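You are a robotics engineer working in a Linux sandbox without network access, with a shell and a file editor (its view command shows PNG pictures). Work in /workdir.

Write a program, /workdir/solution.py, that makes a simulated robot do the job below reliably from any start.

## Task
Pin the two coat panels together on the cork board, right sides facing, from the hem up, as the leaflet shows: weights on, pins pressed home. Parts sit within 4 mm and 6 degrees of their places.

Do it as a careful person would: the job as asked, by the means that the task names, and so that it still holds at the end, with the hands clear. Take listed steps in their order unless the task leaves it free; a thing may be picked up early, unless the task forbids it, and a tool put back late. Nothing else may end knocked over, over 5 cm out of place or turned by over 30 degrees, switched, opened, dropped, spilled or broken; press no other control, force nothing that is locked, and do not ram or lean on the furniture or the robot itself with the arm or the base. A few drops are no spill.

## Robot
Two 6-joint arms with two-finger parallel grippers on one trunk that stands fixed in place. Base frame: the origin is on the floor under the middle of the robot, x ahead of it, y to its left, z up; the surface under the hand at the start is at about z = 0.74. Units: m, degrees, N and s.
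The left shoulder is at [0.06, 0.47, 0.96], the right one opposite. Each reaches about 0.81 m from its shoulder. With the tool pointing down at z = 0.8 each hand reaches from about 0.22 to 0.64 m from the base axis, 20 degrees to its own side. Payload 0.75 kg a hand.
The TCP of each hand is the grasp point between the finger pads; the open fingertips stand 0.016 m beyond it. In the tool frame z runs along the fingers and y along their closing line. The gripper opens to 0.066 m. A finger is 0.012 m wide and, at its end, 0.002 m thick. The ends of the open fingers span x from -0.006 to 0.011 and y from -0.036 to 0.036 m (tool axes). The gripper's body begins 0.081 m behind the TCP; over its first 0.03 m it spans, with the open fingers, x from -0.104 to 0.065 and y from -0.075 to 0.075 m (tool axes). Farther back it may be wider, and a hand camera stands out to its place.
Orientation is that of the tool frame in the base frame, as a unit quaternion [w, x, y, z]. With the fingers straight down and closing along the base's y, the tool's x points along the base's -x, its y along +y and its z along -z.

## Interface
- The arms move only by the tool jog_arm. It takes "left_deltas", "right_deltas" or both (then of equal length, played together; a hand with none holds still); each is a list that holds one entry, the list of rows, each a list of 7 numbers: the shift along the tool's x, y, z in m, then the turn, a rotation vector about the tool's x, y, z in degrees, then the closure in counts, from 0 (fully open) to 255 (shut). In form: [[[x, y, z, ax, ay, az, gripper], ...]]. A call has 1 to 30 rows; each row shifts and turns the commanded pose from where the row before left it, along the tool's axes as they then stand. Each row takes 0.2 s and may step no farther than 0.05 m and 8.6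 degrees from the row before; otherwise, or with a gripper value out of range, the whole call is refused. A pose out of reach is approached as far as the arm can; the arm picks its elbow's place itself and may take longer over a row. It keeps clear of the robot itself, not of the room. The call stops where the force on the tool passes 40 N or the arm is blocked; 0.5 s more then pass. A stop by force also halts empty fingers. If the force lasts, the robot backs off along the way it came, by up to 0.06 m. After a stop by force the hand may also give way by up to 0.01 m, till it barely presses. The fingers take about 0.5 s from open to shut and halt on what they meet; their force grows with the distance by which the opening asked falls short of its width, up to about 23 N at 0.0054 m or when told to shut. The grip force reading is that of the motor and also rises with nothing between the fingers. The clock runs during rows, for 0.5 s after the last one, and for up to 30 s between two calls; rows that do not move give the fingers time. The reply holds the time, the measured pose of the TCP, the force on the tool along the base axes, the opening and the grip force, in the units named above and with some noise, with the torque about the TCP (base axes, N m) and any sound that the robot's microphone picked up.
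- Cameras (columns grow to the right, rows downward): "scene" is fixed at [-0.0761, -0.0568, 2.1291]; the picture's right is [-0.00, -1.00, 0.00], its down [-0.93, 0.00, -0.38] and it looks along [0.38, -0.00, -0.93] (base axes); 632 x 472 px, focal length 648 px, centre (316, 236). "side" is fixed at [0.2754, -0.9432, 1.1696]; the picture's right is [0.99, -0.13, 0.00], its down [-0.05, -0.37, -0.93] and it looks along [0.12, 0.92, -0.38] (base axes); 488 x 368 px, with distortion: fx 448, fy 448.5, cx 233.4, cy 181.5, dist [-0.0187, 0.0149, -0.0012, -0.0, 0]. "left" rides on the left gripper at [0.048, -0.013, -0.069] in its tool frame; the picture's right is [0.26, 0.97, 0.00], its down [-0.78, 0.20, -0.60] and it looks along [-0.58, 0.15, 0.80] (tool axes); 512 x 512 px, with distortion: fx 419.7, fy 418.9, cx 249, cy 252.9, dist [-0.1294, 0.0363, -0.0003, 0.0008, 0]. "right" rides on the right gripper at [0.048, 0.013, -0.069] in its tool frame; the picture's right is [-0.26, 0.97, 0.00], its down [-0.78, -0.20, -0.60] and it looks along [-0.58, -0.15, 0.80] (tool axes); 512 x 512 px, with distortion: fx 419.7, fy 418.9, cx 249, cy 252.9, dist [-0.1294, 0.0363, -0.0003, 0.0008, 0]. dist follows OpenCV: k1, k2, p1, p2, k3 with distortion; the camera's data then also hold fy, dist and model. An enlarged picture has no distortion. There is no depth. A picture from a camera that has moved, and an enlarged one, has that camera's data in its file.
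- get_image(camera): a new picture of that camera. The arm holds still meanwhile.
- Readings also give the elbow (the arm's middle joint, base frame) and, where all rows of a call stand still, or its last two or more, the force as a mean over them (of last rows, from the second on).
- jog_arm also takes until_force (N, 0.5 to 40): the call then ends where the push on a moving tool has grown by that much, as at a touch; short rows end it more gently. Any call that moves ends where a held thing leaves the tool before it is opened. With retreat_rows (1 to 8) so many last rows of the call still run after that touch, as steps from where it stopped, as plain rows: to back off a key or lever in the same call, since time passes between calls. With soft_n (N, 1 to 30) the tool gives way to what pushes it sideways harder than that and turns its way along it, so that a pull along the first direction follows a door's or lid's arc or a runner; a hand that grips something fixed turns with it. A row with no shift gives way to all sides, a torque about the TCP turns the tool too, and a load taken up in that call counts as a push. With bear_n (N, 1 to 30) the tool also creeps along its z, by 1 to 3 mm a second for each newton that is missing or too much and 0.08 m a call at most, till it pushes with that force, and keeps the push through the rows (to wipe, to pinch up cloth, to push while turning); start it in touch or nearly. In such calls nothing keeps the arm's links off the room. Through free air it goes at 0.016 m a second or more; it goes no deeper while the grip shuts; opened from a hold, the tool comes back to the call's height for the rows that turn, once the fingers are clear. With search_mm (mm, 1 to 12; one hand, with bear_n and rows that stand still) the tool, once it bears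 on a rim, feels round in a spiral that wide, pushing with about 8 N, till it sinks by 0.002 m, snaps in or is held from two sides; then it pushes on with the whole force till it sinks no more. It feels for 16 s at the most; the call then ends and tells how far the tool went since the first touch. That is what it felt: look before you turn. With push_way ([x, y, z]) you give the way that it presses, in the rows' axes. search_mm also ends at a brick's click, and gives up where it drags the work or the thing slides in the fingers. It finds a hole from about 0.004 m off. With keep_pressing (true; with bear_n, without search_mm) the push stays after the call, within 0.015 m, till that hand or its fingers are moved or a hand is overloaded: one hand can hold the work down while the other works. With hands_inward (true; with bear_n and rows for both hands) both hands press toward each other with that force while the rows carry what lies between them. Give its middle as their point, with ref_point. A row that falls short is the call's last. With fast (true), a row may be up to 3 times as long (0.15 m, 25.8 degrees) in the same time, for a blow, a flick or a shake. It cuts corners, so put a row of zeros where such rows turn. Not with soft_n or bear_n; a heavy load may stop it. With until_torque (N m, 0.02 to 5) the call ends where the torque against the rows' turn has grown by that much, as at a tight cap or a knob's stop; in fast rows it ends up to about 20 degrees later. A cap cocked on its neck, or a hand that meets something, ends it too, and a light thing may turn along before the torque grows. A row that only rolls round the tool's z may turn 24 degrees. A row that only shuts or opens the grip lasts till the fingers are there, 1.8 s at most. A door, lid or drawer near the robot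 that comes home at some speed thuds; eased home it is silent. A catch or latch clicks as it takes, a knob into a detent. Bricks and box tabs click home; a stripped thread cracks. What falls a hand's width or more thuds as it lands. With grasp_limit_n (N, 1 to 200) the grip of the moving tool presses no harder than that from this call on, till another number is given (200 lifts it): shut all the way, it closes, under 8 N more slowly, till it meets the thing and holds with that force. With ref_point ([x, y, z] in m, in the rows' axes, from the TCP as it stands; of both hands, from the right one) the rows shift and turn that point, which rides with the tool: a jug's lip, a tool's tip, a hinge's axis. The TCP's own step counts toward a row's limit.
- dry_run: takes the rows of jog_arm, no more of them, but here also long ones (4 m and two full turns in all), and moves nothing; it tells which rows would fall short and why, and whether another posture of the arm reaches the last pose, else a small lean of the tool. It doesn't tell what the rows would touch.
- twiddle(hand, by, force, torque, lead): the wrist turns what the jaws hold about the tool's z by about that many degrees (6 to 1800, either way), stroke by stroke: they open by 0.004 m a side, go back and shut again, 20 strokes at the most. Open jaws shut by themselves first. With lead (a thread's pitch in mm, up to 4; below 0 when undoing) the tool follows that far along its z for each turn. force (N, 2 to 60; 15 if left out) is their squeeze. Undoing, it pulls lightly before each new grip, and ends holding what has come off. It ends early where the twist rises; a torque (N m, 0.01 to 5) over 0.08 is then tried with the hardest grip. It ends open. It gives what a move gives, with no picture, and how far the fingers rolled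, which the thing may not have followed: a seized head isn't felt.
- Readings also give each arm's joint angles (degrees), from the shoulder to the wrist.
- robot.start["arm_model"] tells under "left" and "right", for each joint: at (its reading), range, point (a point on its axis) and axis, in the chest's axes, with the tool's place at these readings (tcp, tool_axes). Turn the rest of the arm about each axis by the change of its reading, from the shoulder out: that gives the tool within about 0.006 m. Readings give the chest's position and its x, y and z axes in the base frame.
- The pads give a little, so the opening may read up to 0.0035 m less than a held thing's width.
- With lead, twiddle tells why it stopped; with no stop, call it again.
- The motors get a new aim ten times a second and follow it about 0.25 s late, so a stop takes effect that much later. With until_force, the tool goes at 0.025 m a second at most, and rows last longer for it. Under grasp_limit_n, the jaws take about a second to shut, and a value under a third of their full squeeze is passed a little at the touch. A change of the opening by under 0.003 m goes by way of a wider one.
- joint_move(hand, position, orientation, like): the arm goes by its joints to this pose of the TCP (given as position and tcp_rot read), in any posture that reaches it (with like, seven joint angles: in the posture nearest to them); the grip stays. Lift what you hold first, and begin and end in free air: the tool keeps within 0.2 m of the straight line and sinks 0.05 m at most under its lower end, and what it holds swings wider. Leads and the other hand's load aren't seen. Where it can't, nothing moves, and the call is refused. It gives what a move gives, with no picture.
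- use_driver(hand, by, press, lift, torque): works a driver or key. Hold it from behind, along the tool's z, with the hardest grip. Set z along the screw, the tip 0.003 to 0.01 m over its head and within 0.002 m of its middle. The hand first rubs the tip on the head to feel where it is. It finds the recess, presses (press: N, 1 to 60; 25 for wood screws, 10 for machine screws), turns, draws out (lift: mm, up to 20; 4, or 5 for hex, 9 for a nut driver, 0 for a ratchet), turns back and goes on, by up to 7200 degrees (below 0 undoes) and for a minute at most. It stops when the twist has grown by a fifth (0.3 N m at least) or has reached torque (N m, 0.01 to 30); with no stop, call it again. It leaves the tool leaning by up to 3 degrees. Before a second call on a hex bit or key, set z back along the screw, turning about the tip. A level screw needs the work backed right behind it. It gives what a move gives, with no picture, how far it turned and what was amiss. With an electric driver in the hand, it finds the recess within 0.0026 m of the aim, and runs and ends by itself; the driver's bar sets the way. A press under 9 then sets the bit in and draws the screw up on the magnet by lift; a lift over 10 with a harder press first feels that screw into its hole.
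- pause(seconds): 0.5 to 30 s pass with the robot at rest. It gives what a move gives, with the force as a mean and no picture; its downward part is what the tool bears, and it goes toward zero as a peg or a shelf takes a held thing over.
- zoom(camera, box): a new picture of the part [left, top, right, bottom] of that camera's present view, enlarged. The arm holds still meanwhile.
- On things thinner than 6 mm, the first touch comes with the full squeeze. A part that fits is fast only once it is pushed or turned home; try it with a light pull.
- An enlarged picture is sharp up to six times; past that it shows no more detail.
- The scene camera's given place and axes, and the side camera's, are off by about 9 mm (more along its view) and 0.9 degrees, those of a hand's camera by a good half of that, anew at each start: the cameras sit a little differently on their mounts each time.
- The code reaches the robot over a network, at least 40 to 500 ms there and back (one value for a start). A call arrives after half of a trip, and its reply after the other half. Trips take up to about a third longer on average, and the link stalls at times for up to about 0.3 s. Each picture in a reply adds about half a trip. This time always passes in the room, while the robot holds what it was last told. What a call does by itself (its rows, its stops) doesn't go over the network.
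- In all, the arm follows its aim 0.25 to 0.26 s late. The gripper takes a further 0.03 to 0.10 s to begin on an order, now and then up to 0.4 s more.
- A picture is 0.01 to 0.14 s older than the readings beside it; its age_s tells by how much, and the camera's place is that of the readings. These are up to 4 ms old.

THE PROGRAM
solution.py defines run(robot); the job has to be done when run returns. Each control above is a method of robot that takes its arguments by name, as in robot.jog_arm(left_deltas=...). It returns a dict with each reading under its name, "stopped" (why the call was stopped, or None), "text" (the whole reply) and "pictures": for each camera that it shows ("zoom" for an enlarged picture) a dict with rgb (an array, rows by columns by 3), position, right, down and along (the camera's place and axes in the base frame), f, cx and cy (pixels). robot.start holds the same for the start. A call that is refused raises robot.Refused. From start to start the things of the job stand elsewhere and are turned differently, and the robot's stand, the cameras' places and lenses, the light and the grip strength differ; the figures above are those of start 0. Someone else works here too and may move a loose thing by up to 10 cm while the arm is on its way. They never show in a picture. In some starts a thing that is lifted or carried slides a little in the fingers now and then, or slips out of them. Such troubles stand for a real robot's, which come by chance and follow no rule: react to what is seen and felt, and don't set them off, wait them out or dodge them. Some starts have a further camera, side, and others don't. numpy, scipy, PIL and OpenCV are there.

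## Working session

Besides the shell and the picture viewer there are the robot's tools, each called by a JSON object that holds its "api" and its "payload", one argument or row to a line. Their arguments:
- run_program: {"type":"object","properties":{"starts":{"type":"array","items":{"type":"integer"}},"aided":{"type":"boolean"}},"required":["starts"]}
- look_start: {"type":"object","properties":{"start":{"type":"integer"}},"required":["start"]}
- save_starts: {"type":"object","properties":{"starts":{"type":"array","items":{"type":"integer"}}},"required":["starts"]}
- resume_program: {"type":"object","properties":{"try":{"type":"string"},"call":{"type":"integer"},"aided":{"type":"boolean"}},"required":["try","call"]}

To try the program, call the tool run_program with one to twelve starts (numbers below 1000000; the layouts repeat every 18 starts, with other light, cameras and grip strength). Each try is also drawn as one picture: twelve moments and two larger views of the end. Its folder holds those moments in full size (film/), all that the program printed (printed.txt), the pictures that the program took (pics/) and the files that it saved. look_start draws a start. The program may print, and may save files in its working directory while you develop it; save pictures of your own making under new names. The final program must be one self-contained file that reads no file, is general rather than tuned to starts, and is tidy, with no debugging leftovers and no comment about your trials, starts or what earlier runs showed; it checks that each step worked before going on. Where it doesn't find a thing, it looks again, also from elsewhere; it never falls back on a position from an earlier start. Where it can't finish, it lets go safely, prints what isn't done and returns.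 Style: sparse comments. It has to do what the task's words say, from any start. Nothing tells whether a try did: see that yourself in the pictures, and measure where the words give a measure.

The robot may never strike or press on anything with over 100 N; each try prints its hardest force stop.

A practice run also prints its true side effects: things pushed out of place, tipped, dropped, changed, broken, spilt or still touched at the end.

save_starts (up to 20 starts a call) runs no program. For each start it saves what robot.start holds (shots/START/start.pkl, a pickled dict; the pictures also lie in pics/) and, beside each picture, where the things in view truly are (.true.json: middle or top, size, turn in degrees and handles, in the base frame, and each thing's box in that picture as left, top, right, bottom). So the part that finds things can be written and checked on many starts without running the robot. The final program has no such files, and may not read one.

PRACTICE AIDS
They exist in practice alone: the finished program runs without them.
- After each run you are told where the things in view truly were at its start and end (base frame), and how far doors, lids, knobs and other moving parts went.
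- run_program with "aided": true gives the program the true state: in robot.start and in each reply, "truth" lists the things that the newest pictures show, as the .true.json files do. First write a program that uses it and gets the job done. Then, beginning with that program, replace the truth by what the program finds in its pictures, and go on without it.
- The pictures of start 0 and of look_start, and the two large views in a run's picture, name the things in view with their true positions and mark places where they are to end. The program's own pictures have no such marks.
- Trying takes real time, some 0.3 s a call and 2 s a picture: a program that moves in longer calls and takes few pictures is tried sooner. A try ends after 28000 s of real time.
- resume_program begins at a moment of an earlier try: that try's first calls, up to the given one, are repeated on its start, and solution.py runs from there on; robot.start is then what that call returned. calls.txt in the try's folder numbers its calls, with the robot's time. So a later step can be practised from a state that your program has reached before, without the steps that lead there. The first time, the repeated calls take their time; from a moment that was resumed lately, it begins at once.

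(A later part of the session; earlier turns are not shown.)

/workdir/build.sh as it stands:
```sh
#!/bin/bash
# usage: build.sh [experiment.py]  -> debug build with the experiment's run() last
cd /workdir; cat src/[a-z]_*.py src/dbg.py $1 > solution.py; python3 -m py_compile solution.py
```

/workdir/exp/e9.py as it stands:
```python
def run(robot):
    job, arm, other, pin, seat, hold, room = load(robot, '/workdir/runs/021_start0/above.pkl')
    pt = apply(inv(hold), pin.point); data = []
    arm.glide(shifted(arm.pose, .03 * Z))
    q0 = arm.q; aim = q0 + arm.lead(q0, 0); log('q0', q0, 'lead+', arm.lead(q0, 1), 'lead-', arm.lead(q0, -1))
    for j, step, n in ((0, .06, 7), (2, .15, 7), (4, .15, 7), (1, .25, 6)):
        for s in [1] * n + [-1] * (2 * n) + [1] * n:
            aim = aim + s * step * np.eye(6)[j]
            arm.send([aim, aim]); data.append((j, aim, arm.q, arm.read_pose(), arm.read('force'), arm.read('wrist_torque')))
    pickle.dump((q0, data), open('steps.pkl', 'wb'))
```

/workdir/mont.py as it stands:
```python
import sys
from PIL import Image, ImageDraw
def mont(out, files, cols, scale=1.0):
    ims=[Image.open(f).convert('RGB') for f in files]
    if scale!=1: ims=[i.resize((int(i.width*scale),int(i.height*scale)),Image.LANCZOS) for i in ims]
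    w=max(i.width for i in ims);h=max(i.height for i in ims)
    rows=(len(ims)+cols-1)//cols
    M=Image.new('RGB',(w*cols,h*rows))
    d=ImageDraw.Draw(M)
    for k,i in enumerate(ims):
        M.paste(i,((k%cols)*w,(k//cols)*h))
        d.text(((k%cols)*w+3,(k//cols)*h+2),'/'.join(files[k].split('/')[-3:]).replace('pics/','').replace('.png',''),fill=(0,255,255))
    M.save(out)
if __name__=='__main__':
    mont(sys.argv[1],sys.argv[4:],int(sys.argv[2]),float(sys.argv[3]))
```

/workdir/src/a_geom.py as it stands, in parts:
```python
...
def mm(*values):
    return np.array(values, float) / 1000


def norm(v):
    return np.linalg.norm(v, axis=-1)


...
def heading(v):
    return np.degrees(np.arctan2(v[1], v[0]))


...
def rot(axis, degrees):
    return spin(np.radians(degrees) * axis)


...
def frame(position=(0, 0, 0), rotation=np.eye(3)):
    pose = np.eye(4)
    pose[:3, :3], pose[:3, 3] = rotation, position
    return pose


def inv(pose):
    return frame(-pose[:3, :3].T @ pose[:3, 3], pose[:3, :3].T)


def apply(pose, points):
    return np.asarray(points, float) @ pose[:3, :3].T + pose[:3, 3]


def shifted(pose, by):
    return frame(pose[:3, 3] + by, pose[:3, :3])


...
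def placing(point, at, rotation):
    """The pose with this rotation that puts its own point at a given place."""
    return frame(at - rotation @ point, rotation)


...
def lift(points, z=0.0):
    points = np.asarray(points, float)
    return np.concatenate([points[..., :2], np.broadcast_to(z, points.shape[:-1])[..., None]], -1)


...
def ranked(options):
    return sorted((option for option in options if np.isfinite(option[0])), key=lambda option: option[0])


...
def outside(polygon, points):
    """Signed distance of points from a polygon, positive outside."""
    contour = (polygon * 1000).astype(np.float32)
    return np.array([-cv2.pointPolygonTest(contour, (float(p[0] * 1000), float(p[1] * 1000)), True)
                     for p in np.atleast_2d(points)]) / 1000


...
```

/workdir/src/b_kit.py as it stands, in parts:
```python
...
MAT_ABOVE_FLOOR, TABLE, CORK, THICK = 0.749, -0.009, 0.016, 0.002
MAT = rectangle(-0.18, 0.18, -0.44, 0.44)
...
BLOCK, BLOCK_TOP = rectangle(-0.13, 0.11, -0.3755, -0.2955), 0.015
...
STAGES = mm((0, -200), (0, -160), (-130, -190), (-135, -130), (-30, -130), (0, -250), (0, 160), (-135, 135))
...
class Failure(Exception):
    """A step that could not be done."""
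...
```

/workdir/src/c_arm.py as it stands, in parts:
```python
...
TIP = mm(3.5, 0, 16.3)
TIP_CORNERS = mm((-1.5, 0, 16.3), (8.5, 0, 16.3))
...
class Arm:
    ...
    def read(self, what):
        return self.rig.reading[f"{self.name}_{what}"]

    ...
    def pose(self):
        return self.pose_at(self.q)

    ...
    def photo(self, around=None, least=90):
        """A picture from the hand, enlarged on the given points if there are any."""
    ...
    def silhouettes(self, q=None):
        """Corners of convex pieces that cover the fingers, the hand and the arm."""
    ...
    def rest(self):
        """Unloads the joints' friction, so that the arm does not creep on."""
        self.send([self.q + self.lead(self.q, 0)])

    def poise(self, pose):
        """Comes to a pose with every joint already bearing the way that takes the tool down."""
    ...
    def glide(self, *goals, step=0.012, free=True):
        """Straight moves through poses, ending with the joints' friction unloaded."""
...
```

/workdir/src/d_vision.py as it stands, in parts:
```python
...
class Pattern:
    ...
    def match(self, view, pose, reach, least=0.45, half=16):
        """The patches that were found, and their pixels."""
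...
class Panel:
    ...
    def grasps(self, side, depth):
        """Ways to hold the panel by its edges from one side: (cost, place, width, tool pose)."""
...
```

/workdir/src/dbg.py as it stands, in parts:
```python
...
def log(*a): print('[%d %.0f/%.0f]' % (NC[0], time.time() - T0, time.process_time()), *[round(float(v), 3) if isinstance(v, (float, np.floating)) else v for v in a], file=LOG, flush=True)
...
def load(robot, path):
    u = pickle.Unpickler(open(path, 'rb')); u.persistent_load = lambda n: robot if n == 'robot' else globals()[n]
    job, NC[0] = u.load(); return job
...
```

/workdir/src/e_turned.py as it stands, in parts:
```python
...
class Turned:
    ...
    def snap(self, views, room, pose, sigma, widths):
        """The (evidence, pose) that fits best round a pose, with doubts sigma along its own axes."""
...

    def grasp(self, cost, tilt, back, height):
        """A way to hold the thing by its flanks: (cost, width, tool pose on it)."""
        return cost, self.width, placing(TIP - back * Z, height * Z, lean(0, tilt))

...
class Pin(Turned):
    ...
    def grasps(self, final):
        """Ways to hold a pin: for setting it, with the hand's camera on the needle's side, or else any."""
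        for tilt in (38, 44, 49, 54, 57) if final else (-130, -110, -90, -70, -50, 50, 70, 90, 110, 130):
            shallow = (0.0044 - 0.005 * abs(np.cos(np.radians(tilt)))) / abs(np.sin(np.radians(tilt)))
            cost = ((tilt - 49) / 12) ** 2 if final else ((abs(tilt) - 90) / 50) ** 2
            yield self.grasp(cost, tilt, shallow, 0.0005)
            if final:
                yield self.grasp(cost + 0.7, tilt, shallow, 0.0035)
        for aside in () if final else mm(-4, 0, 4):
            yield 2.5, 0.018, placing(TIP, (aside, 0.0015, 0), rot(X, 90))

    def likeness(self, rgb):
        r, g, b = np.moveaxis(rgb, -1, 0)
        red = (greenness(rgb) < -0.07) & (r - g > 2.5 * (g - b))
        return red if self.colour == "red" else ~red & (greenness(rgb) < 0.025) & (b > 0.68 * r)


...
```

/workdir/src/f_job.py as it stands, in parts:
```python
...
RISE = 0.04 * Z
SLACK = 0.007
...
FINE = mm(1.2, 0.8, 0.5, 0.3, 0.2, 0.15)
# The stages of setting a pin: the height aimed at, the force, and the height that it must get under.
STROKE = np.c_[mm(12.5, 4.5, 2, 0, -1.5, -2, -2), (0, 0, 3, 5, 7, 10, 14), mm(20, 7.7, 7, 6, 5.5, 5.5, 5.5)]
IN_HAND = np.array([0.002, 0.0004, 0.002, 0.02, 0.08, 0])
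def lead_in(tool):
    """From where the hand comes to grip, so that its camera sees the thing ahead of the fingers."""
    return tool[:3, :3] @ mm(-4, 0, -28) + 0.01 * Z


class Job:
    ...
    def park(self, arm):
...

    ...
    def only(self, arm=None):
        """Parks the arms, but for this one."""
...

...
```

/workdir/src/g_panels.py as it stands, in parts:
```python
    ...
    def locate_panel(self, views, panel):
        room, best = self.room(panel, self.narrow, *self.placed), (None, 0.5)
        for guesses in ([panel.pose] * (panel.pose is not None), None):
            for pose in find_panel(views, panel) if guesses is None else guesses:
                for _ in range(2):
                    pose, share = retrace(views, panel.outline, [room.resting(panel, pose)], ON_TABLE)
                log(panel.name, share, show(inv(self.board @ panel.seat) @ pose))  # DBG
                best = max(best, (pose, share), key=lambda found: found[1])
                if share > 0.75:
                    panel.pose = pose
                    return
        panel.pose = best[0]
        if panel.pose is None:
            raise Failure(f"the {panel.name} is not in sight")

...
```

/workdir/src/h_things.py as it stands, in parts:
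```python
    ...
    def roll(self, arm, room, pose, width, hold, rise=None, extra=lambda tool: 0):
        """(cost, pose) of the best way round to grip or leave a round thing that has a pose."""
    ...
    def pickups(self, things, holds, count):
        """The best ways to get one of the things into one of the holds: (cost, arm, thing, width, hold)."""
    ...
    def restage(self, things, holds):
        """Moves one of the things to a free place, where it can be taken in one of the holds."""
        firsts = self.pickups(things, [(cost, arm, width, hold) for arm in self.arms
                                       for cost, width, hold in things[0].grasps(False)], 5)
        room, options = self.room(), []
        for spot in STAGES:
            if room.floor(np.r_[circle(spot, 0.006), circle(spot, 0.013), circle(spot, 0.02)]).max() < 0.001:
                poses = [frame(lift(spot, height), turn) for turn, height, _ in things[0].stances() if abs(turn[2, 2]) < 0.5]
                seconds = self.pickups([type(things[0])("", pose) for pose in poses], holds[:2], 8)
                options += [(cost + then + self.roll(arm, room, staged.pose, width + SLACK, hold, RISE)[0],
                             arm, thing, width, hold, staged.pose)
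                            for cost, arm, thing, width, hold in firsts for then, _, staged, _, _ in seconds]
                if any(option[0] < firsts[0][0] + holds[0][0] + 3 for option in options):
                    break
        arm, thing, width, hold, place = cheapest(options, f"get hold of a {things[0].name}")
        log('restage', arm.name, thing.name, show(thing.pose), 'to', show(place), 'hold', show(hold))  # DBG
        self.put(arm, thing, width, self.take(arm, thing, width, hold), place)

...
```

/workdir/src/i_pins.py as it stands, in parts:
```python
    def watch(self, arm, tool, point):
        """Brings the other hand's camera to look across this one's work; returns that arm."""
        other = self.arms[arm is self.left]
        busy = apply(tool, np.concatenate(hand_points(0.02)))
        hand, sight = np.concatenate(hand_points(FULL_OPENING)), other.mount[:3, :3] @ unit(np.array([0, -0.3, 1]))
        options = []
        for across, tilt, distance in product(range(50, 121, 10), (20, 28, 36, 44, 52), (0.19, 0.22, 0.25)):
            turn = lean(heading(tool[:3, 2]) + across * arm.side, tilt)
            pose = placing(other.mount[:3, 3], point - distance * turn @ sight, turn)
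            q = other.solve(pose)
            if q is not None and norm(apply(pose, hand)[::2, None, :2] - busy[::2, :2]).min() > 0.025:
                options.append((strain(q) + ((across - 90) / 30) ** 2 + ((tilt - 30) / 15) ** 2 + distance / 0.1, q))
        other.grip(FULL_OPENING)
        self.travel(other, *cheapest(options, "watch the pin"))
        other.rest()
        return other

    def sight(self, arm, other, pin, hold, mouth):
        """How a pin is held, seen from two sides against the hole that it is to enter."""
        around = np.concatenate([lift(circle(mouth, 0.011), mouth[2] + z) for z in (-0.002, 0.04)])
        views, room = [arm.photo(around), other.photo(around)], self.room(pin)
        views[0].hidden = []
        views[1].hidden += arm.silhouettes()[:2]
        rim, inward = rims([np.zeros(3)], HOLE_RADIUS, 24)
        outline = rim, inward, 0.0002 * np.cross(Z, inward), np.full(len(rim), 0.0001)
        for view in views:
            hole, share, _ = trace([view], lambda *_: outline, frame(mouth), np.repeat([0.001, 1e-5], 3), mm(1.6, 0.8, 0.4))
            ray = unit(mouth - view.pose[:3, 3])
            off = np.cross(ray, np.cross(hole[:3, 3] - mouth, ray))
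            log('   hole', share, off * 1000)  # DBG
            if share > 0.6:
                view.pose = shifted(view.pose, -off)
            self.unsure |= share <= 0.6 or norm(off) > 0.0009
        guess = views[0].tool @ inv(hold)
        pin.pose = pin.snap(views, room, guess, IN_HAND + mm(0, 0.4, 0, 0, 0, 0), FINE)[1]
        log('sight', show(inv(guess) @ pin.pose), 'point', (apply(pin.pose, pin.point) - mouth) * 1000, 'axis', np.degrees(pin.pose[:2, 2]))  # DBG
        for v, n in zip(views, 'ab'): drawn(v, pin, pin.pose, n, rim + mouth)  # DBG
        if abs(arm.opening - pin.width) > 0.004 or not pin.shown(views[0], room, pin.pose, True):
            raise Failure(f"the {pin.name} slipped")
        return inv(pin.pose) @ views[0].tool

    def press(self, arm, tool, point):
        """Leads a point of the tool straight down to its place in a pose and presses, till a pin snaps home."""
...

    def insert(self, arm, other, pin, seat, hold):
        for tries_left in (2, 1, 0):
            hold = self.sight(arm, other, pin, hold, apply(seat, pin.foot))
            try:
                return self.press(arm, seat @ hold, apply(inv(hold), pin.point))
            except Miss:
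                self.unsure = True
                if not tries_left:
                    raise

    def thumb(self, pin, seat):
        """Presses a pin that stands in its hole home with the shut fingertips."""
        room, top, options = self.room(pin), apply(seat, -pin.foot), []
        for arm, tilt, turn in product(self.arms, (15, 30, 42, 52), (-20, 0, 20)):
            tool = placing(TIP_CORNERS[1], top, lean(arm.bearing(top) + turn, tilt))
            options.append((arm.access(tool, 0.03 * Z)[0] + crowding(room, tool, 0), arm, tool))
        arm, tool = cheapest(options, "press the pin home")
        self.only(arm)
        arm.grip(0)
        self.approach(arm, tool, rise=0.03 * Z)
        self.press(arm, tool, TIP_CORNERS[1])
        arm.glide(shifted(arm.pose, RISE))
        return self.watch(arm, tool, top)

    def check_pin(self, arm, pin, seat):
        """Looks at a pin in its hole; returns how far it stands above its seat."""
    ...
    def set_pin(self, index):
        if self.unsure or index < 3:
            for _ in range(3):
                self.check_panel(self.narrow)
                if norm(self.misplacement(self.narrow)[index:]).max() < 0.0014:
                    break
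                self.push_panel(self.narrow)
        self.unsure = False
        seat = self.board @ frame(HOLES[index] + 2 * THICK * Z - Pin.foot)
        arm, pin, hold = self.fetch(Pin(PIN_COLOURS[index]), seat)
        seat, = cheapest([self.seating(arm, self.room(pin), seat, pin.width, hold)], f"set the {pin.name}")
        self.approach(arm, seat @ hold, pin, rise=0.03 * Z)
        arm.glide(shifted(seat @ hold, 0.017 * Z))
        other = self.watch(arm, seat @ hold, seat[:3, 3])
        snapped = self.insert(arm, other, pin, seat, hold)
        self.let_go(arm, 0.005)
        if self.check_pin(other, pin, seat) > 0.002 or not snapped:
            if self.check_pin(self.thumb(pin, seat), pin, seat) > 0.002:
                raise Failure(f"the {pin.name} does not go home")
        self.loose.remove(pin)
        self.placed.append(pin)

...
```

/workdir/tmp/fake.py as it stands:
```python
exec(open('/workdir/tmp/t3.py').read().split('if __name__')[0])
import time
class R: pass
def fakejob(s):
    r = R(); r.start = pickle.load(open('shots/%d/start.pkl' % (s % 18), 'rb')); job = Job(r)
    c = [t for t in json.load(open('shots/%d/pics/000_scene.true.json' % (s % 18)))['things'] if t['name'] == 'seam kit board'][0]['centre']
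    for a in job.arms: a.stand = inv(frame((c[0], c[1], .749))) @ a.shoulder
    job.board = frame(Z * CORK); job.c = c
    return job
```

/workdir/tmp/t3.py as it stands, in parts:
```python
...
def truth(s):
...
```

View /workdir/runs/027_start0/film.png

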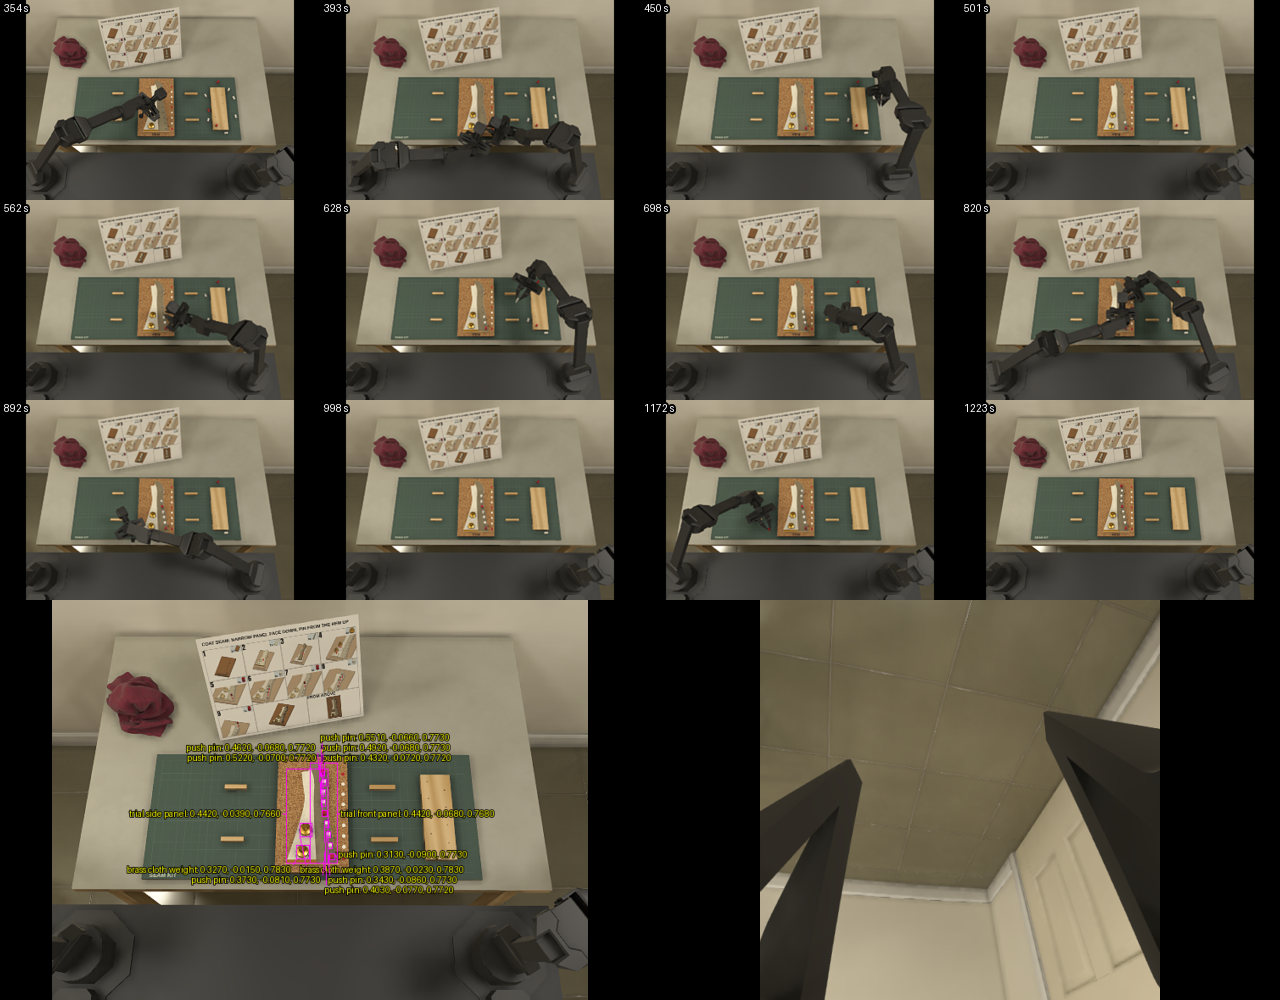

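```bash
cd /workdir && grep -E "STEP" runs/027_start0/log.txt; sed -n '/^\[424 /,/^\[438 /p' runs/027_start0/log.txt | tr -s ' '; grep -E "shown" runs/027_start0/log.txt | awk '{print $6}' | sort -n | head -8 | xargs; grep "hole" runs/027_start0/log.txt | tr -s ' ' | cut -d' ' -f4- | paste - - ; sed -n '230,260p' runs/027_start0/calls.txt | cut -c1-60 | paste - - -
```

```text
[229 235/8] STEP 8 set pin 2 True clock 485.6
[259 370/17] STEP 9 set pin 3 True clock 557.7
[309 652/35] STEP 10 set pin 4 True clock 672.3
[339 852/42] STEP 11 set pin 5 True clock 739.2
[384 1039/60] STEP 12 set pin 6 True clock 837.9
[443 1503/81] STEP 13 set pin 7 True clock 974.6
[499 1770/101] STEP 14 set pin 8 True clock 1100.3
[548 1954/117] STEP 15 set pin 9 True clock 1206.9
[424 1270/80] poise [ 1.77 -1.28 3.98]
[425 1286/80] poise [ 0.42 -0.18 -1.31]
[426 1299/80] press 0.0 [-0.21 -0.52 7.77] [-4.0, 6.9, 5.8]
[428 1332/80] poise [-0.8 0.17 -1.93]
[429 1349/80] poise [-0.24 0.03 -0.69]
[430 1364/80] press 0.0 [-0.29 -0.74 8.6 ] [-6.3, 8.5, 7.0]
[433 1390/80] hole 1.0 [-0.5 -0.1 -0.75]
[433 1390/80] hole 0.833 [-0.15 0.18 -0.04]
[433 1391/80] sight [-0. 0.1 0.8] [-0.7 -0.9 -0. ] point [ 0.04 -0.18 5.2 ] axis [-0.7 1.83]
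[433 1391/81] shown white pin 0.46 0.643 119 [ 51.7 -27.4 44.2] [ -1.4 -1.5 -50.4] [-0.01 0.03 1. ]
[434 1414/81] poise [ 0.43 0.31 -0.46]
[435 1428/81] press 0.0 [ 0.18 -0.49 7.02] [-5.8, 8.3, 6.4]
[436 1443/81] press 3.0 [ 0.44 -0.93 5.32] [-3.1, 3.4, 8.1]
[437 1455/81] press 5.0 [ 0.57 -0.93 4.15] [-1.1, -0.6, 9.5]
[438 1467/81] NOTE jog_arm ['heard: snap']
0.407 0.431 0.46 0.477 0.496 0.515 0.518 0.519
1.0 [-0.29 0.13 -0.22]	0.792 [-0.2 -0.15 -0.16]
1.0 [-0.24 0.15 -0.1 ]	0.792 [-0.07 -0.27 0.08]
1.0 [-0.35 0.5 0.34]	0.792 [-0.33 0.22 -0.53]
1.0 [-0.69 0.59 -0.01]	0.875 [-0.21 0.21 -0.39]
1.0 [-0.16 -0.08 -0.05]	0.917 [0.03 0.69 0.11]
1.0 [-0.42 -0.19 -0.36]	1.0 [-0.4 0.58 -0.02]
1.0 [-0.5 -0.1 -0.75]	0.833 [-0.15 0.18 -0.04]
1.0 [-0.34 -0.13 -0.02]	0.875 [-0.28 0.64 -0.2 ]
1.0 [-0.03 0.28 -0.41]	1.0 [-0.31 0.55 0.1 ]
230 490.4 s joint_move	231 493.8 s joint_move	232 494.1 s zoom
233 494.6 s zoom	234 500.8 s jog_arm	235 508.3 s jog_arm
236 512.0 s jog_arm	237 512.3 s zoom	238 515.9 s jog_arm
239 518.0 s jog_arm	240 519.5 s jog_arm	241 521.2 s jog_arm
242 523.9 s jog_arm	243 524.3 s zoom	244 530.8 s jog_arm
245 532.6 s jog_arm	246 536.5 s joint_move	247 537.6 s jog_arm
248 537.9 s zoom	249 538.4 s zoom	250 541.7 s jog_arm
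251 543.6 s jog_arm	252 545.4 s jog_arm	253 547.3 s jog_arm
254 549.1 s jog_arm	255 550.2 s jog_arm	256 552.7 s jog_arm
257 555.2 s jog_arm	258 557.7 s jog_arm	259 558.0 s zoom
260 562.2 s joint_move		
```

```bash
cd /workdir && grep -E "poise|press" runs/027_start0/log.txt | tr -s ' ' | python3 -c "
import sys,re
last=None
for l in sys.stdin:
    n,t=map(int,re.match(r'\[(\d+) (\d+)',l).groups())
    if 'press' in l: print(n, t-last, l.split('] ',1)[1].strip())
    last=t
"; cd runs/027_start0; python3 ../../mont.py ../../tmp/m.png 4 0.6 k423_a.png k423_b.png k433_a.png k433_b.png k443_end.png k339_end.png k548_end.png k457_held.png
```

```text
222 8 press 0.0 [ 0.73 -1.63 3.64] [-3.3, -4.1, 4.9]
223 10 press 3.0 [ 1.42 -1.44 2.12] [-3.8, -7.4, 9.8]
224 9 press 5.0 [ 1.42 -1.39 -1.6 ] [-0.8, -2.6, 7.8]
251 10 press 0.0 [-0.42 -0.64 4.45] [-2.0, -3.2, 4.8]
252 11 press 3.0 [ 0.79 -0.58 2.91] [-2.5, -3.5, 7.5]
253 10 press 5.0 [ 1. -0.75 0.29] [-1.5, -1.0, 8.5]
254 12 press 7.0 [ 1.06 -1.08 -2. ] [-2.0, -3.4, 12.6]
301 11 press 0.0 [-0.21 0.36 5.21] [-2.8, -1.6, 2.6]
302 14 press 3.0 [ 1.24 -0.88 2.28] [-3.9, -4.0, 8.4]
303 15 press 5.0 [ 1.12 -0.82 0.16] [0.0, -0.4, 6.4]
304 20 press 7.0 [ 0.95 -1.06 -2.18] [0.5, -0.2, 8.5]
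331 12 press 0.0 [-0.35 -0.61 5.03] [-3.4, -3.2, 3.8]
332 12 press 3.0 [ 0.64 -0.97 3.51] [-4.2, -3.6, 7.7]
333 12 press 5.0 [ 1.19 -1.19 0.09] [-0.8, -1.7, 8.2]
334 15 press 7.0 [ 1.32 -1.14 -1.93] [-3.5, -2.9, 10.6]
376 10 press 0.0 [ 0. -0.32 5.87] [-7.7, -4.8, 2.9]
377 14 press 3.0 [ 1.29 -0.19 3.29] [-10.8, -6.5, 6.7]
378 14 press 5.0 [ 1.4 -0.33 2.2 ] [-6.9, -3.5, 9.4]
379 16 press 7.0 [ 1.55 -0.26 -1.48] [1.7, -0.5, 9.9]
426 13 press 0.0 [-0.21 -0.52 7.77] [-4.0, 6.9, 5.8]
430 15 press 0.0 [-0.29 -0.74 8.6 ] [-6.3, 8.5, 7.0]
435 14 press 0.0 [ 0.18 -0.49 7.02] [-5.8, 8.3, 6.4]
436 15 press 3.0 [ 0.44 -0.93 5.32] [-3.1, 3.4, 8.1]
437 12 press 5.0 [ 0.57 -0.93 4.15] [-1.1, -0.6, 9.5]
438 12 press 7.0 [ 0.34 -0.7 1.72] [1.9, -3.7, 7.5]
491 12 press 0.0 [-0.11 -0.65 6.44] [-10.2, 9.4, 6.0]
492 14 press 3.0 [-0.22 -1.31 5.76] [-1.3, -0.2, 4.1]
493 12 press 5.0 [-0.39 -0.96 4.26] [-4.8, 2.6, 7.8]
494 14 press 7.0 [-0.61 -0.54 0.33] [1.9, -3.2, 7.6]
541 8 press 0.0 [ 0.09 -0.8 6.51] [-12.1, 12.9, 5.6]
542 9 press 3.0 [ 0.74 -1.26 3.95] [-8.2, 9.4, 8.4]
543 10 press 5.0 [ 0.55 -1.25 1.54] [-1.2, 1.3, 6.5]
```

View /workdir/tmp/m.png

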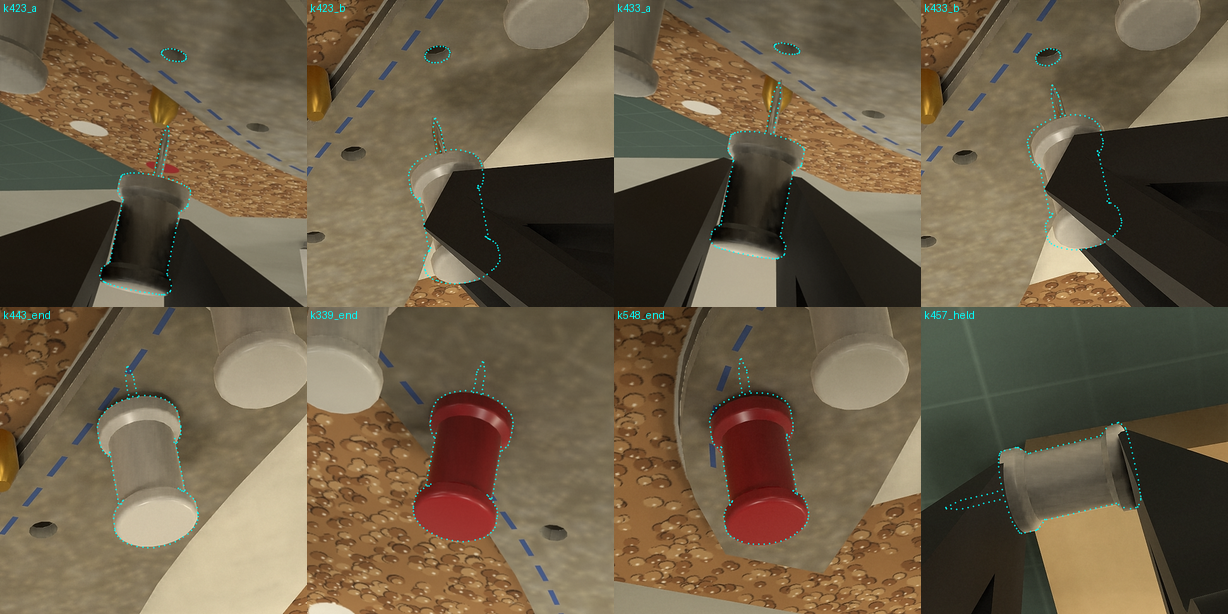

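```bash
cd /workdir && for r in 020 023 026 027; do echo $r; grep -oE "^\[[0-9]+ [0-9]+" runs/${r}_start0/log.txt | tr -d '[' | awk '!s[$1]++{printf "%s:%s ", $1,$2}' | cut -c1-900; echo; done; stat -c '%y %n' runs/02[3-7]*/printed.txt exp/e9.py | cut -c12-19,36-
```

```text
020
10:13 12:50 14:55 16:59 18:62 20:66 22:69 24:72 26:76 28:81 31:86 33:90 35:93 37:96 39:100 41:103 43:107 45:112 47:118 52:126 53:128 56:134 59:139 60:141 61:143 62:146 69:159 70:161 72:166 73:172 77:179 78:186 81:191 82:193 85:201 86:203 88:206 91:214 93:219 95:223 96:226 101:237 102:238 105:248 106:253 107:257 108:263 109:269 116:296 117:298 121:305 122:314 123:326 124:335 130:349 131:353 133:357 134:360 135:362 136:363 137:366 139:369 142:375 143:377 144:383 147:391 148:393 152:400 153:404 154:406 155:407 156:411 158:416 161:423 162:425 163:431 167:442 

023
194:8 195:13 196:19 197:24 198:29 199:34 201:38 202:47 203:54 205:59 206:71 207:80 209:88 210:109 212:116 

026
166:2 167:7 169:12 170:14 171:16 172:17 173:19 175:23 176:26 180:38 184:58 185:66 186:72 187:79 188:85 189:93 190:102 191:111 192:115 196:125 199:130 200:136 202:139 203:141 204:142 205:143 206:151 208:155 212:163 216:170 

027
201:107 202:115 204:118 205:120 206:122 207:123 208:125 210:128 211:132 214:139 218:160 219:170 220:176 221:183 222:191 223:201 224:210 229:235 233:242 234:249 237:256 238:259 239:260 240:261 241:263 243:268 245:278 249:285 250:294 251:304 252:315 253:325 254:337 259:370 262:376 263:394 265:399 266:401 267:403 268:405 269:407 271:412 274:419 275:421 276:426 279:435 280:436 282:440 283:442 284:443 285:447 286:449 288:453 289:457 292:467 297:516 298:524 299:537 300:550 301:561 302:575 303:590 304:610 309:652 310:660 311:661 315:668 316:671 317:672 318:673 320:679 321:682 325:702 329:734 330:754 331:766 332:778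 333:790 334:805 339:852 343:858 344:876 346:880 347:882 348:883 349:885 351:889 354:895 355:897 356:900 359:907 360:908 362:911 363:914 364:915 365:916 367:920 369:928 373:935 374:945 375:956 376:966 377:980 378:994 379:1010 384:1039 387:1046 388:1067 390:1073 391:1075 392:1078 393:1

03:40:39 runs/023_start0/printed.txt
03:44:30 runs/024_start0/printed.txt
03:49:21 runs/025_start0/printed.txt
03:52:42 runs/026_start0/printed.txt
03:54:40 runs/027_start0/printed.txt
03:44:23 exp/e9.py
```

```bash
cd /workdir && cat > exp/e9.py <<'E'
def run(robot):
    job, arm, other, pin, seat, hold, room = load(robot, '/workdir/runs/021_start0/above.pkl'); job.rig.snaps = 0
    pt = apply(inv(hold), pin.point); rng = np.random.default_rng(1)
    for back in (0, .04, .04, .06, None):
        if back is None: job.park(other)
        elif back: other.glide(shifted(other.pose, -back * other.pose[:3, 2]))
        t = time.time(); out = []
        for k in range(6):
            goal = shifted(seat @ hold, .018 * Z + rng.normal(size=3) * .001)
            arm.poise(goal); out.append(apply(arm.pose, pt) - apply(goal, pt))
        gap = min(norm(a[:, None] - b).min() for a in arm.silhouettes() for b in other.silhouettes())
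        log('back', back, 'gap', gap, 'wall', (time.time() - t) / 6, np.mean(out, 0) * 1000, np.std(out, 0) * 1000)
E
./build.sh exp/e9.py
```

```text
(no output)
```

{"api": "resume_program", "payload": {
  "try": "021_start0",
  "call": 193
}}

```text
start 0: the program ran to its end; ended at 487 s after 34 calls; force stops 0; side effects: seam pin is still touched; picture: runs/028_start0/film.png
truly, at the start (base frame, m): trial side panel middle [0.443, 0.176, 0.764], turned -90.0 degrees; trial front panel middle [0.443, -0.229, 0.764], turned 90.0 degrees; brass cloth weight middle [0.392, 0.411, 0.762], turned 128.0 degrees; brass cloth weight middle [0.496, 0.348, 0.765], turned -176.0 degrees; push pin middle [0.33, -0.353, 0.768], turned -90.0 degrees; push pin middle [0.297, -0.408, 0.754], turned -176.0 degrees; push pin middle [0.36, -0.314, 0.754], turned 72.0 degrees; push pin middle [0.381, -0.463, 0.754], turned 99.0 degrees; push pin middle [0.415, -0.324, 0.754], turned 121.0 degrees; push pin middle [0.498, -0.461, 0.754], turned -70.0 degrees; push pin middle [0.501, -0.312, 0.754], turned 114.0 degrees; push pin middle [0.537, -0.436, 0.754], turned 64.0 degrees; push pin middle [0.584, -0.38, 0.754], turned 54.0 degrees; pinning board middle [0.44, -0.04, 0.761], turned -90.0 degrees; seam kit board middle [0.44, -0.04, 0.752], turned -90.0 degrees
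truly, at the end (base frame, m): trial side panel middle [0.443, -0.039, 0.766], turned -90.0 degrees; trial front panel middle [0.443, -0.068, 0.768], turned -90.0 degrees; brass cloth weight middle [0.388, -0.023, 0.783], turned -20.0 degrees; brass cloth weight middle [0.328, -0.016, 0.783], turned 139.0 degrees; push pin middle [0.33, -0.353, 0.768], turned -90.0 degrees; push pin middle [0.297, -0.408, 0.754], turned -176.0 degrees; push pin middle [0.36, -0.314, 0.754], turned 72.0 degrees; push pin middle [0.381, -0.463, 0.754], turned 99.0 degrees; push pin middle [0.316, -0.088, 0.794], turned 139.0 degrees; push pin middle [0.498, -0.461, 0.754], turned -70.0 degrees; push pin middle [0.501, -0.312, 0.754], turned 114.0 degrees; push pin middle [0.537, -0.436, 0.754], turned 64.0 degrees; push pin middle [0.584, -0.38, 0.754], turned 54.0 degrees; seam kit board middle [0.44, -0.04, 0.752], turned -90.0 degrees; pinning board middle [0.44, -0.04, 0.761], turned -90.0 degrees
```

```bash
cd /workdir && ./L "" 028
```

```text
199 back 0 gap 0.004 wall 3.091 [2.58 2.21 0.86] [0.73 0.31 0.51]
206 back 0.04 gap 0.018 wall 2.34 [2.87 2.84 1.25] [0.44 0.59 0.44]
213 back 0.04 gap 0.051 wall 2.318 [3.34 3.06 0.85] [0.55 0.45 0.53]
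220 back 0.06 gap 0.106 wall 3.092 [2.94 2.41 0.18] [0.48 0.44 0.78]
227 back None gap 0.545 wall 3.627 [3.11 2.83 0.06] [0.72 0.32 0.68]
```

```bash
cd /workdir && python3 - <<'E'
p='src/i_pins.py'; s=open(p).read()
s=s.replace('''    def watch(self, arm, tool, point):
        """Brings the other hand's camera to look across this one's work; returns that arm."""
        other = self.arms[arm is self.left]
''','''    def watch(self, arm, around):
        """A picture across one hand's work, taken by the other hand."""
        other, tool, point = self.arms[arm is self.left], arm.pose, around.mean(0)
''')
s=s.replace('''        other.rest()
        return other

    def sight(self, arm, other, pin''','''        other.rest()
        view = other.photo(around)
        view.hidden += arm.silhouettes()[:2]
        return view

    def sight(self, arm, pin''')
s=s.replace('''        views, room = [arm.photo(around), other.photo(around)], self.room(pin)
        views[0].hidden = []
        views[1].hidden += arm.silhouettes()[:2]
''','''        _, own = views = self.watch(arm, around), arm.photo(around)
        own.hidden, room = [], self.room(pin)
        self.only(arm)
''')
s=s.replace('''        guess = views[0].tool @ inv(hold)
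        pin.pose = pin.snap(views, room, guess, IN_HAND + mm(0, 0.4, 0, 0, 0, 0), FINE)[1]
''','''        pin.pose = own.tool @ inv(hold)
        guess = pin.pose  # DBG
        for widths in (FINE[:3], FINE[1:]):
            pin.pose = pin.snap(views, room, pin.pose, IN_HAND, widths)[1]
''').replace("views[0]","own")
s=s.replace("def insert(self, arm, other, pin","def insert(self, arm, pin").replace("self.sight(arm, other, pin","self.sight(arm, pin")
s=s.replace('''        self.press(arm, tool, TIP_CORNERS[1])
        arm.glide(shifted(arm.pose, RISE))
        return self.watch(arm, tool, top)
''','''        snapped = self.press(arm, tool, TIP_CORNERS[1])
        arm.glide(shifted(arm.pose, lead_in(tool)))
        if self.check_pin(arm, pin, seat) > 0.0015 and not snapped:
            raise Failure(f"the {pin.name} does not go home")
''')
s=s.replace('''        other = self.watch(arm, seat @ hold, seat[:3, 3])
        snapped = self.insert(arm, other, pin, seat, hold)
''','''        snapped = self.insert(arm, pin, seat, hold)
''').replace('''        if self.check_pin(other, pin, seat) > 0.002 or not snapped:
            if self.check_pin(self.thumb(pin, seat), pin, seat) > 0.002:
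                raise Failure(f"the {pin.name} does not go home")
''','''        if self.check_pin(arm, pin, seat) > 0.003 or not snapped:
            self.thumb(pin, seat)
''')
open(p,'w').write(s)
p='src/f_job.py'; s=open(p).read()
s=s.replace("(0, 0, 3, 5, 7, 10, 14), mm(20, 7.7, 7, 6, 5.5, 5.5, 5.5)]","(0, 0.5, 3, 5, 7, 10, 14), mm(20, 9.3, 7.8, 7, 6, 5.5, 5.5)]")
open(p,'w').write(s)
p='src/h_things.py'; s=open(p).read()
s=s.replace('''        room, options = self.room(), []
        for spot in STAGES:''','''        holds = ranked({hold[1]: hold for hold in holds[::-1]}.values())
        room, options = self.room(), []
        for spot in STAGES:''').replace("holds[:2], 8)","holds, 8)").replace("holds[0][0] + 3 for","holds[0][0] + 4 for")
open(p,'w').write(s)
p='src/g_panels.py'; s=open(p).read()
s=s.replace("                if share > 0.75:","                if share > 0.75 - 0.03 * len(self.placed):")
open(p,'w').write(s)
E
cat > tmp/t10.py <<'E'
exec(open('/workdir/tmp/fake.py').read())
_log = log; log = lambda *a: None
for s in range(18):
    job = fakejob(s); c = np.array(job.c)
    T = {}
    for f in glob.glob('shots/%d/pics/*.true.json' % s):
        for t in json.load(open(f))['things']:
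            if 'push pin' in t['name']: T[tuple(t['centre'])] = t
    job.loose = [Pin('white', frame(np.array(t['centre']) - lift(c, .749), rot(Z, t['yaw']) @ rot(X, t['tilt']))) for t in T.values()]
    print(s, len(T), *['%s%d/%d' % ((t.pose[:3, 3] * 1000).round().astype(int), u['yaw'], u['tilt']) for t, u in zip(job.loose, T.values()) if outside(BLOCK, t.pose[:3, 3]) < .014 and not (u['tilt'] < 3 and abs(t.pose[2,3]-.019)<.002) or outside(MAT, t.pose[:3, 3]) > -.003 or 3 < u['tilt'] < 87 or u['tilt'] > 93])
for s in range(18, 27):
    job = fakejob(s)
    job.loose = [(Weight if c == 'brass' else Pin)(c, p) for c, p in pickle.load(open('tmp/loose_%d.pkl' % s, 'rb'))]
    for t in job.loose:
        if t.colour != 'brass':
            c = min(c + job.roll(job.right, job.room(t), t.pose, w + SLACK, h)[0] for f in (0, 1) for c, w, h in t.grasps(f))
            if c > 3.5: print(s, round(c, 1), (t.pose[:3, 3] * 1000).round(), t.pose[:3, 2], 'block', outside(BLOCK, t.pose[:3, 3]) * 1000, 'nearest', sorted(norm((t.pose - o.pose)[:3, 3]) for o in job.loose)[1])
E
python3 tmp/t10.py | tr -s ' '
```

```text
0 9 [-143 -368 5]-176/90 [ -25 -284 5]121/90
1 9 [-133 -333 19]72/10 [ 36 -342 20]73/6
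2 9 [ -14 -286 5]-99/90
3 9 [ -81 -283 5]-109/90 [ -14 -371 19]-107/4
4 9 [-140 -297 6]174/90 [ -91 -449 -4]56/90 [ 117 -327 5]2/90
5 9 [ -47 -287 5]-108/90
6 9 [-138 -332 6]-5/90
7 9
8 9 [ -86 -438 5]109/90 [ -39 -459 -4]141/90
9 9 [-186 -350 -4]171/90 [ 46 -388 6]115/90
10 9 [ -56 -292 14]180/90 [ 2 -455 5]-1/180 [ 112 -284 5]-108/90
11 9 [ -13 -385 5]63/90
12 9 [-138 -299 5]5/90 [ -51 -284 5]-89/90
13 9 [ -78 -389 6]-120/90 [ -19 -283 5]-87/90 [ -2 -441 5]-118/90
14 9 [ 31 -385 5]-58/90 [ 37 -294 19]-79/3 [ 75 -283 5]119/90
15 9 [ -18 -389 6]92/90 [ 240 -270 -3]-1/90
16 9 [ 26 -382 5]-66/90 [ 53 -461 -4]-125/90
17 9 [-139 -299 5]-26/90 [ -14 -333 19]17/6
20 inf [ 121. -318. 6.] [-0.59 0.81 0. ] block [11.28] nearest 0.08342517129579599
20 inf [ 74. -386. 6.] [-0.54 0.84 0. ] block [10.84] nearest 0.030579804631914842
22 inf [ 118. -333. 6.] [ 0.2 -0.98 0. ] block [8.07] nearest 0.07779313353806429
```

```bash
cd /workdir && python3 - <<'E'
p='src/e_turned.py'; s=open(p).read()
a=s.index('        for tilt in (38, 44'); b=s.index('    def likeness',a)
s=s[:a]+'''        for tilt in (38, 44, 49, 54, 57) if final else (-130, -110, -90, -70, -50, 50, 70, 90, 110, 130):
            shallow = (0.0044 - 0.005 * abs(np.cos(np.radians(tilt)))) / abs(np.sin(np.radians(tilt)))
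            cost = ((tilt - 49) / 12) ** 2 if final else ((abs(tilt) - 90) / 50) ** 2
            yield self.grasp(cost, tilt, shallow, 0.0005)
            if final:
                yield self.grasp(cost + 0.7, tilt, shallow, 0.0035)
            elif abs(abs(tilt) - 90) < 30:
                for height in mm(-5.5, 5.5):
                    yield self.grasp(cost + 2, tilt, shallow - 0.0015, height, 0.0025)
        for aside, turn in () if final else product(mm(-4, 0, 4), (0, 180)):
            yield 2.5, 0.017, placing(TIP, (aside, 0.0015, 0), rot(X, 90) @ rot(Z, turn))

'''+s[b:]
s=s.replace('def grasp(self, cost, tilt, back, height):','def grasp(self, cost, tilt, back, height, tighter=0.0):').replace("return cost, self.width, placing","return cost, self.width - tighter, placing")
open(p,'w').write(s)
E
cat > tmp/t10.py <<'E'
exec(open('/workdir/tmp/fake.py').read())
_log = log; log = lambda *a: None
for s in [int(a) for a in sys.argv[1:]]:
    job = fakejob(s); print(s, job.c)
    for name, p, n, z in (('far', (.11, -.335), X, 0), ('near', (-.13, -.335), -X, 0), ('left', (.07, -.2955), Y, 0), ('right', (.07, -.3755), -Y, 0), ('mat', (.1, -.44), -Y, TABLE), ('matfar', (.18, -.34), X, TABLE)):
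        out = []
        for a in range(0, 360, 20):
            ax = rot(Z, a + 90) @ n; d = .0055 * abs(np.cos(np.radians(a))) + .009 * abs(np.sin(np.radians(a))) + .0003
            t = Pin('white', frame(lift(p, z + .0055) + d * n, rot(Z, heading(ax) + 90) @ rot(X, 90))); job.loose = [t]
            o = job.pickups([t], [(c, job.right, w, h) for c, w, h in t.grasps(False)], 1)
            out.append('%4.1f' % o[0][0] if o else '  - ')
        print('  %6s' % name, *out)
E
(python3 tmp/t10.py 0 > tmp/o1 & python3 tmp/t10.py 1 > tmp/o2; wait; cat tmp/o1 tmp/o2)
```

```text
0 [0.44, -0.04, 0.752]
     far  2.6  2.9  3.0  2.2  1.4  2.0  2.8  3.1  2.9  2.6  2.9  3.0  2.2  0.8  2.0  2.8  3.1  2.9
    near  2.9  3.7  3.4  2.9  2.1  2.1  2.9  4.8  3.7  2.9  3.7  3.4  2.9  2.1  2.1  2.9  4.8  3.7
    left  2.6  2.6  3.0  2.2  1.0  1.0  2.3  3.0  2.6  2.6  2.6  3.0  2.2  0.4  0.4  2.0  3.0  2.6
   right  2.6  2.6  3.1  2.3  1.0  1.0  2.2  3.0  2.7  2.6  2.6  3.1  2.2  0.4  0.4  1.9  3.0  2.7
     mat  2.6  2.6  2.6  2.1  1.0  1.0  2.0  2.5  2.7  2.6  2.6  2.6  2.1  0.4  0.4  2.0  2.5  2.7
  matfar  2.6  3.1  4.1  2.2  2.2  2.2  2.3  4.1  3.0  2.6  3.1  4.1  2.2  1.1  1.1  2.3  4.1  3.0
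1 [0.54, 0.06, 0.752]
     far   -    -    -    -   4.5  3.4  4.5   -    -    -    -    -    -   4.5  3.4  4.5   -    - 
    near  2.6  2.9  3.1  2.3  1.1  1.1  2.2  3.2  2.9  2.6  2.9  3.1  2.2  0.5  0.5  2.0  3.2  2.9
    left   -    -   4.5  2.8  2.8  2.9  3.0  3.1   -    -    -   4.5  2.8  2.8  2.9  3.0  3.1   - 
   right  2.6  2.9  3.0  2.2  1.0  1.0  2.8  3.2  2.7  2.6  2.9  3.0  2.1  0.4  0.4  2.8  3.2  2.7
     mat  2.7  3.3  2.5  2.2  1.0  2.4  2.5  3.2  2.7  2.7  3.3  2.5  2.1  0.4  1.4  2.5  3.2  2.7
  matfar  5.7   -    -    -    -    -    -    -    -   5.7   -    -    -    -    -    -    -    - 
```

{"api": "save_starts", "payload": {
  "starts": [20,38,19,37,1000,1018]
}}

```text
shots/20: start.pkl, pics/000_scene.true.json, pics/000_right.true.json, pics/000_left.true.json, pics/000_side.true.json
shots/38: start.pkl, pics/000_scene.true.json, pics/000_right.true.json, pics/000_left.true.json, pics/000_side.true.json
shots/19: start.pkl, pics/000_scene.true.json, pics/000_right.true.json, pics/000_left.true.json, pics/000_side.true.json
shots/37: start.pkl, pics/000_scene.true.json, pics/000_right.true.json, pics/000_left.true.json, pics/000_side.true.json
shots/1000: start.pkl, pics/000_scene.true.json, pics/000_right.true.json, pics/000_left.true.json, pics/000_side.true.json
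shots/1018: start.pkl, pics/000_scene.true.json, pics/000_right.true.json, pics/000_left.true.json, pics/000_side.true.json
```

```bash
cd /workdir && cat > tmp/t11.py <<'E'
exec(open('/workdir/tmp/fake.py').read())
_log = log; log = lambda *a: None
def pins(s):
    T = {}
    for f in glob.glob('shots/%d/pics/*.true.json' % s):
        for t in json.load(open(f))['things']:
            if 'push pin' in t['name']: T[tuple(t['centre'])] = t
    return [T[k] for k in sorted(T)]
for s in (2, 20, 38, 1, 19, 37, 10, 1000, 1018): print(s, *['%d,%d/%d' % (t['centre'][0] * 1000, t['centre'][1] * 1000, t['yaw']) for t in pins(s)])
for s in range(18):
    job = fakejob(s); c = np.array(job.c)
    job.loose = [Pin('white', frame(np.array(t['centre']) - lift(c, .749), rot(Z, t['yaw']) @ rot(X, t['tilt']))) for t in pins(s)]
    out = []
    for t in job.loose:
        t.pose[2, 3] += .005 * t.pose[2, 2] + .0003
        o = job.pickups([t], [(c, job.right, w, h) for f in (0, 1) for c, w, h in t.grasps(f)], 1)
        out.append('%.2f:%s' % (norm((t.pose - job.right.stand)[:2, 3]), '%.1f' % o[0][0] if o else 'NONE'))
    print(s, *out)
E
python3 tmp/t11.py
```

```text
2 265,-297/-143 277,-396/-15 345,-260/96 426,-276/-99 434,-401/159 481,-252/114 489,-388/-17 517,-381/-147 564,-312/-144
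20 265,-297/-143 277,-396/-15 345,-260/96 426,-276/-99 434,-402/159 481,-252/114 489,-388/-18 517,-381/-147 564,-312/-144
38 265,-297/-143 277,-396/-15 345,-260/96 426,-276/-99 434,-401/159 481,-252/114 489,-388/-17 517,-381/-147 564,-312/-144
1 407,-273/72 464,-363/-92 478,-334/-19 480,-253/-90 530,-253/-90 574,-368/61 576,-282/73 655,-368/104 667,-263/-91
19 407,-273/72 464,-363/-92 478,-334/-19 480,-253/-90 530,-253/-90 574,-368/61 576,-282/73 655,-368/104 667,-263/-91
37 407,-273/72 464,-363/-92 478,-334/-19 480,-252/-90 530,-253/-90 574,-368/62 576,-281/73 655,-368/104 667,-263/-91
10 316,-383/-131 373,-312/-102 405,-472/60 434,-332/180 480,-353/-90 492,-495/-1 521,-471/-69 530,-353/-90 602,-324/-108
1000 316,-383/-131 373,-312/-102 405,-472/60 434,-332/-180 480,-353/-90 492,-494/-1 521,-471/-69 530,-353/-90 602,-324/-108
1018 316,-383/-131 373,-312/-102 405,-472/60 434,-332/-180 480,-353/-90 492,-494/-1 521,-471/-69 530,-353/-90 602,-324/-108
0 0.24:2.6 0.29:0.3 0.34:0.1 0.32:0.1 0.38:2.0 0.44:0.0 0.47:0.0 0.48:0.0 0.53:0.0
1 0.40:0.3 0.42:0.0 0.44:0.1 0.47:0.1 0.52:0.1 0.52:0.0 0.55:0.1 0.60:0.2 0.64:0.8
2 0.27:0.3 0.23:0.3 0.35:0.1 0.41:2.6 0.38:0.1 0.47:0.0 0.44:0.1 0.47:0.2 0.53:2.2
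3 0.41:0.2 0.44:2.5 0.50:0.0 0.48:0.1 0.51:0.3 0.54:0.1 0.55:0.1 0.58:0.2 0.62:0.4
4 0.27:2.6 0.29:4.1 0.34:0.9 0.39:0.1 0.36:0.1 0.41:0.1 0.45:0.1 0.48:0.0 0.51:2.6
5 0.36:0.1 0.46:0.1 0.43:0.1 0.47:2.6 0.50:0.1 0.53:0.0 0.60:0.2 0.60:0.2 0.65:2.5
6 0.31:2.6 0.33:0.1 0.39:0.2 0.39:0.1 0.44:0.1 0.45:0.1 0.48:0.2 0.55:0.0 0.57:0.2
7 0.28:0.2 0.36:0.1 0.40:0.1 0.36:0.1 0.43:0.1 0.41:0.0 0.47:0.1 0.47:0.0 0.55:0.0
8 0.32:0.1 0.35:0.1 0.40:2.6 0.44:0.3 0.39:0.1 0.45:0.0 0.50:0.1 0.49:0.0 0.61:0.2
9 0.28:3.0 0.38:0.1 0.43:0.0 0.44:1.1 0.41:0.4 0.46:0.1 0.50:0.1 0.48:2.5 0.54:0.0
10 0.27:0.1 0.35:0.1 0.35:0.1 0.40:1.1 0.44:0.1 0.43:0.8 0.46:0.0 0.48:0.1 0.56:2.5
11 0.40:0.0 0.48:0.1 0.43:0.0 0.51:0.0 0.48:0.1 0.49:2.9 0.59:2.7 0.55:0.1 0.66:0.7
12 0.28:2.7 0.31:0.1 0.36:2.6 0.38:0.2 0.43:0.0 0.40:0.2 0.49:0.0 0.54:0.0 0.57:0.1
13 0.28:0.1 0.30:0.1 0.33:2.2 0.39:0.2 0.44:2.6 0.39:0.1 0.43:0.0 0.47:0.1 0.56:0.1
14 0.30:0.1 0.32:0.1 0.39:0.2 0.44:0.0 0.39:0.1 0.44:3.1 0.48:0.1 0.52:2.6 0.53:0.0
15 0.28:0.1 0.30:0.3 0.33:0.2 0.37:0.1 0.36:2.6 0.40:0.2 0.51:0.5 0.52:0.0 0.63:3.0
16 0.34:0.1 0.40:0.1 0.40:0.0 0.45:0.1 0.50:0.1 0.53:0.2 0.52:5.0 0.53:0.0 0.62:2.5
17 0.33:2.6 0.33:0.1 0.40:0.1 0.42:0.2 0.40:0.0 0.47:0.1 0.45:0.1 0.52:0.0 0.58:0.2
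```

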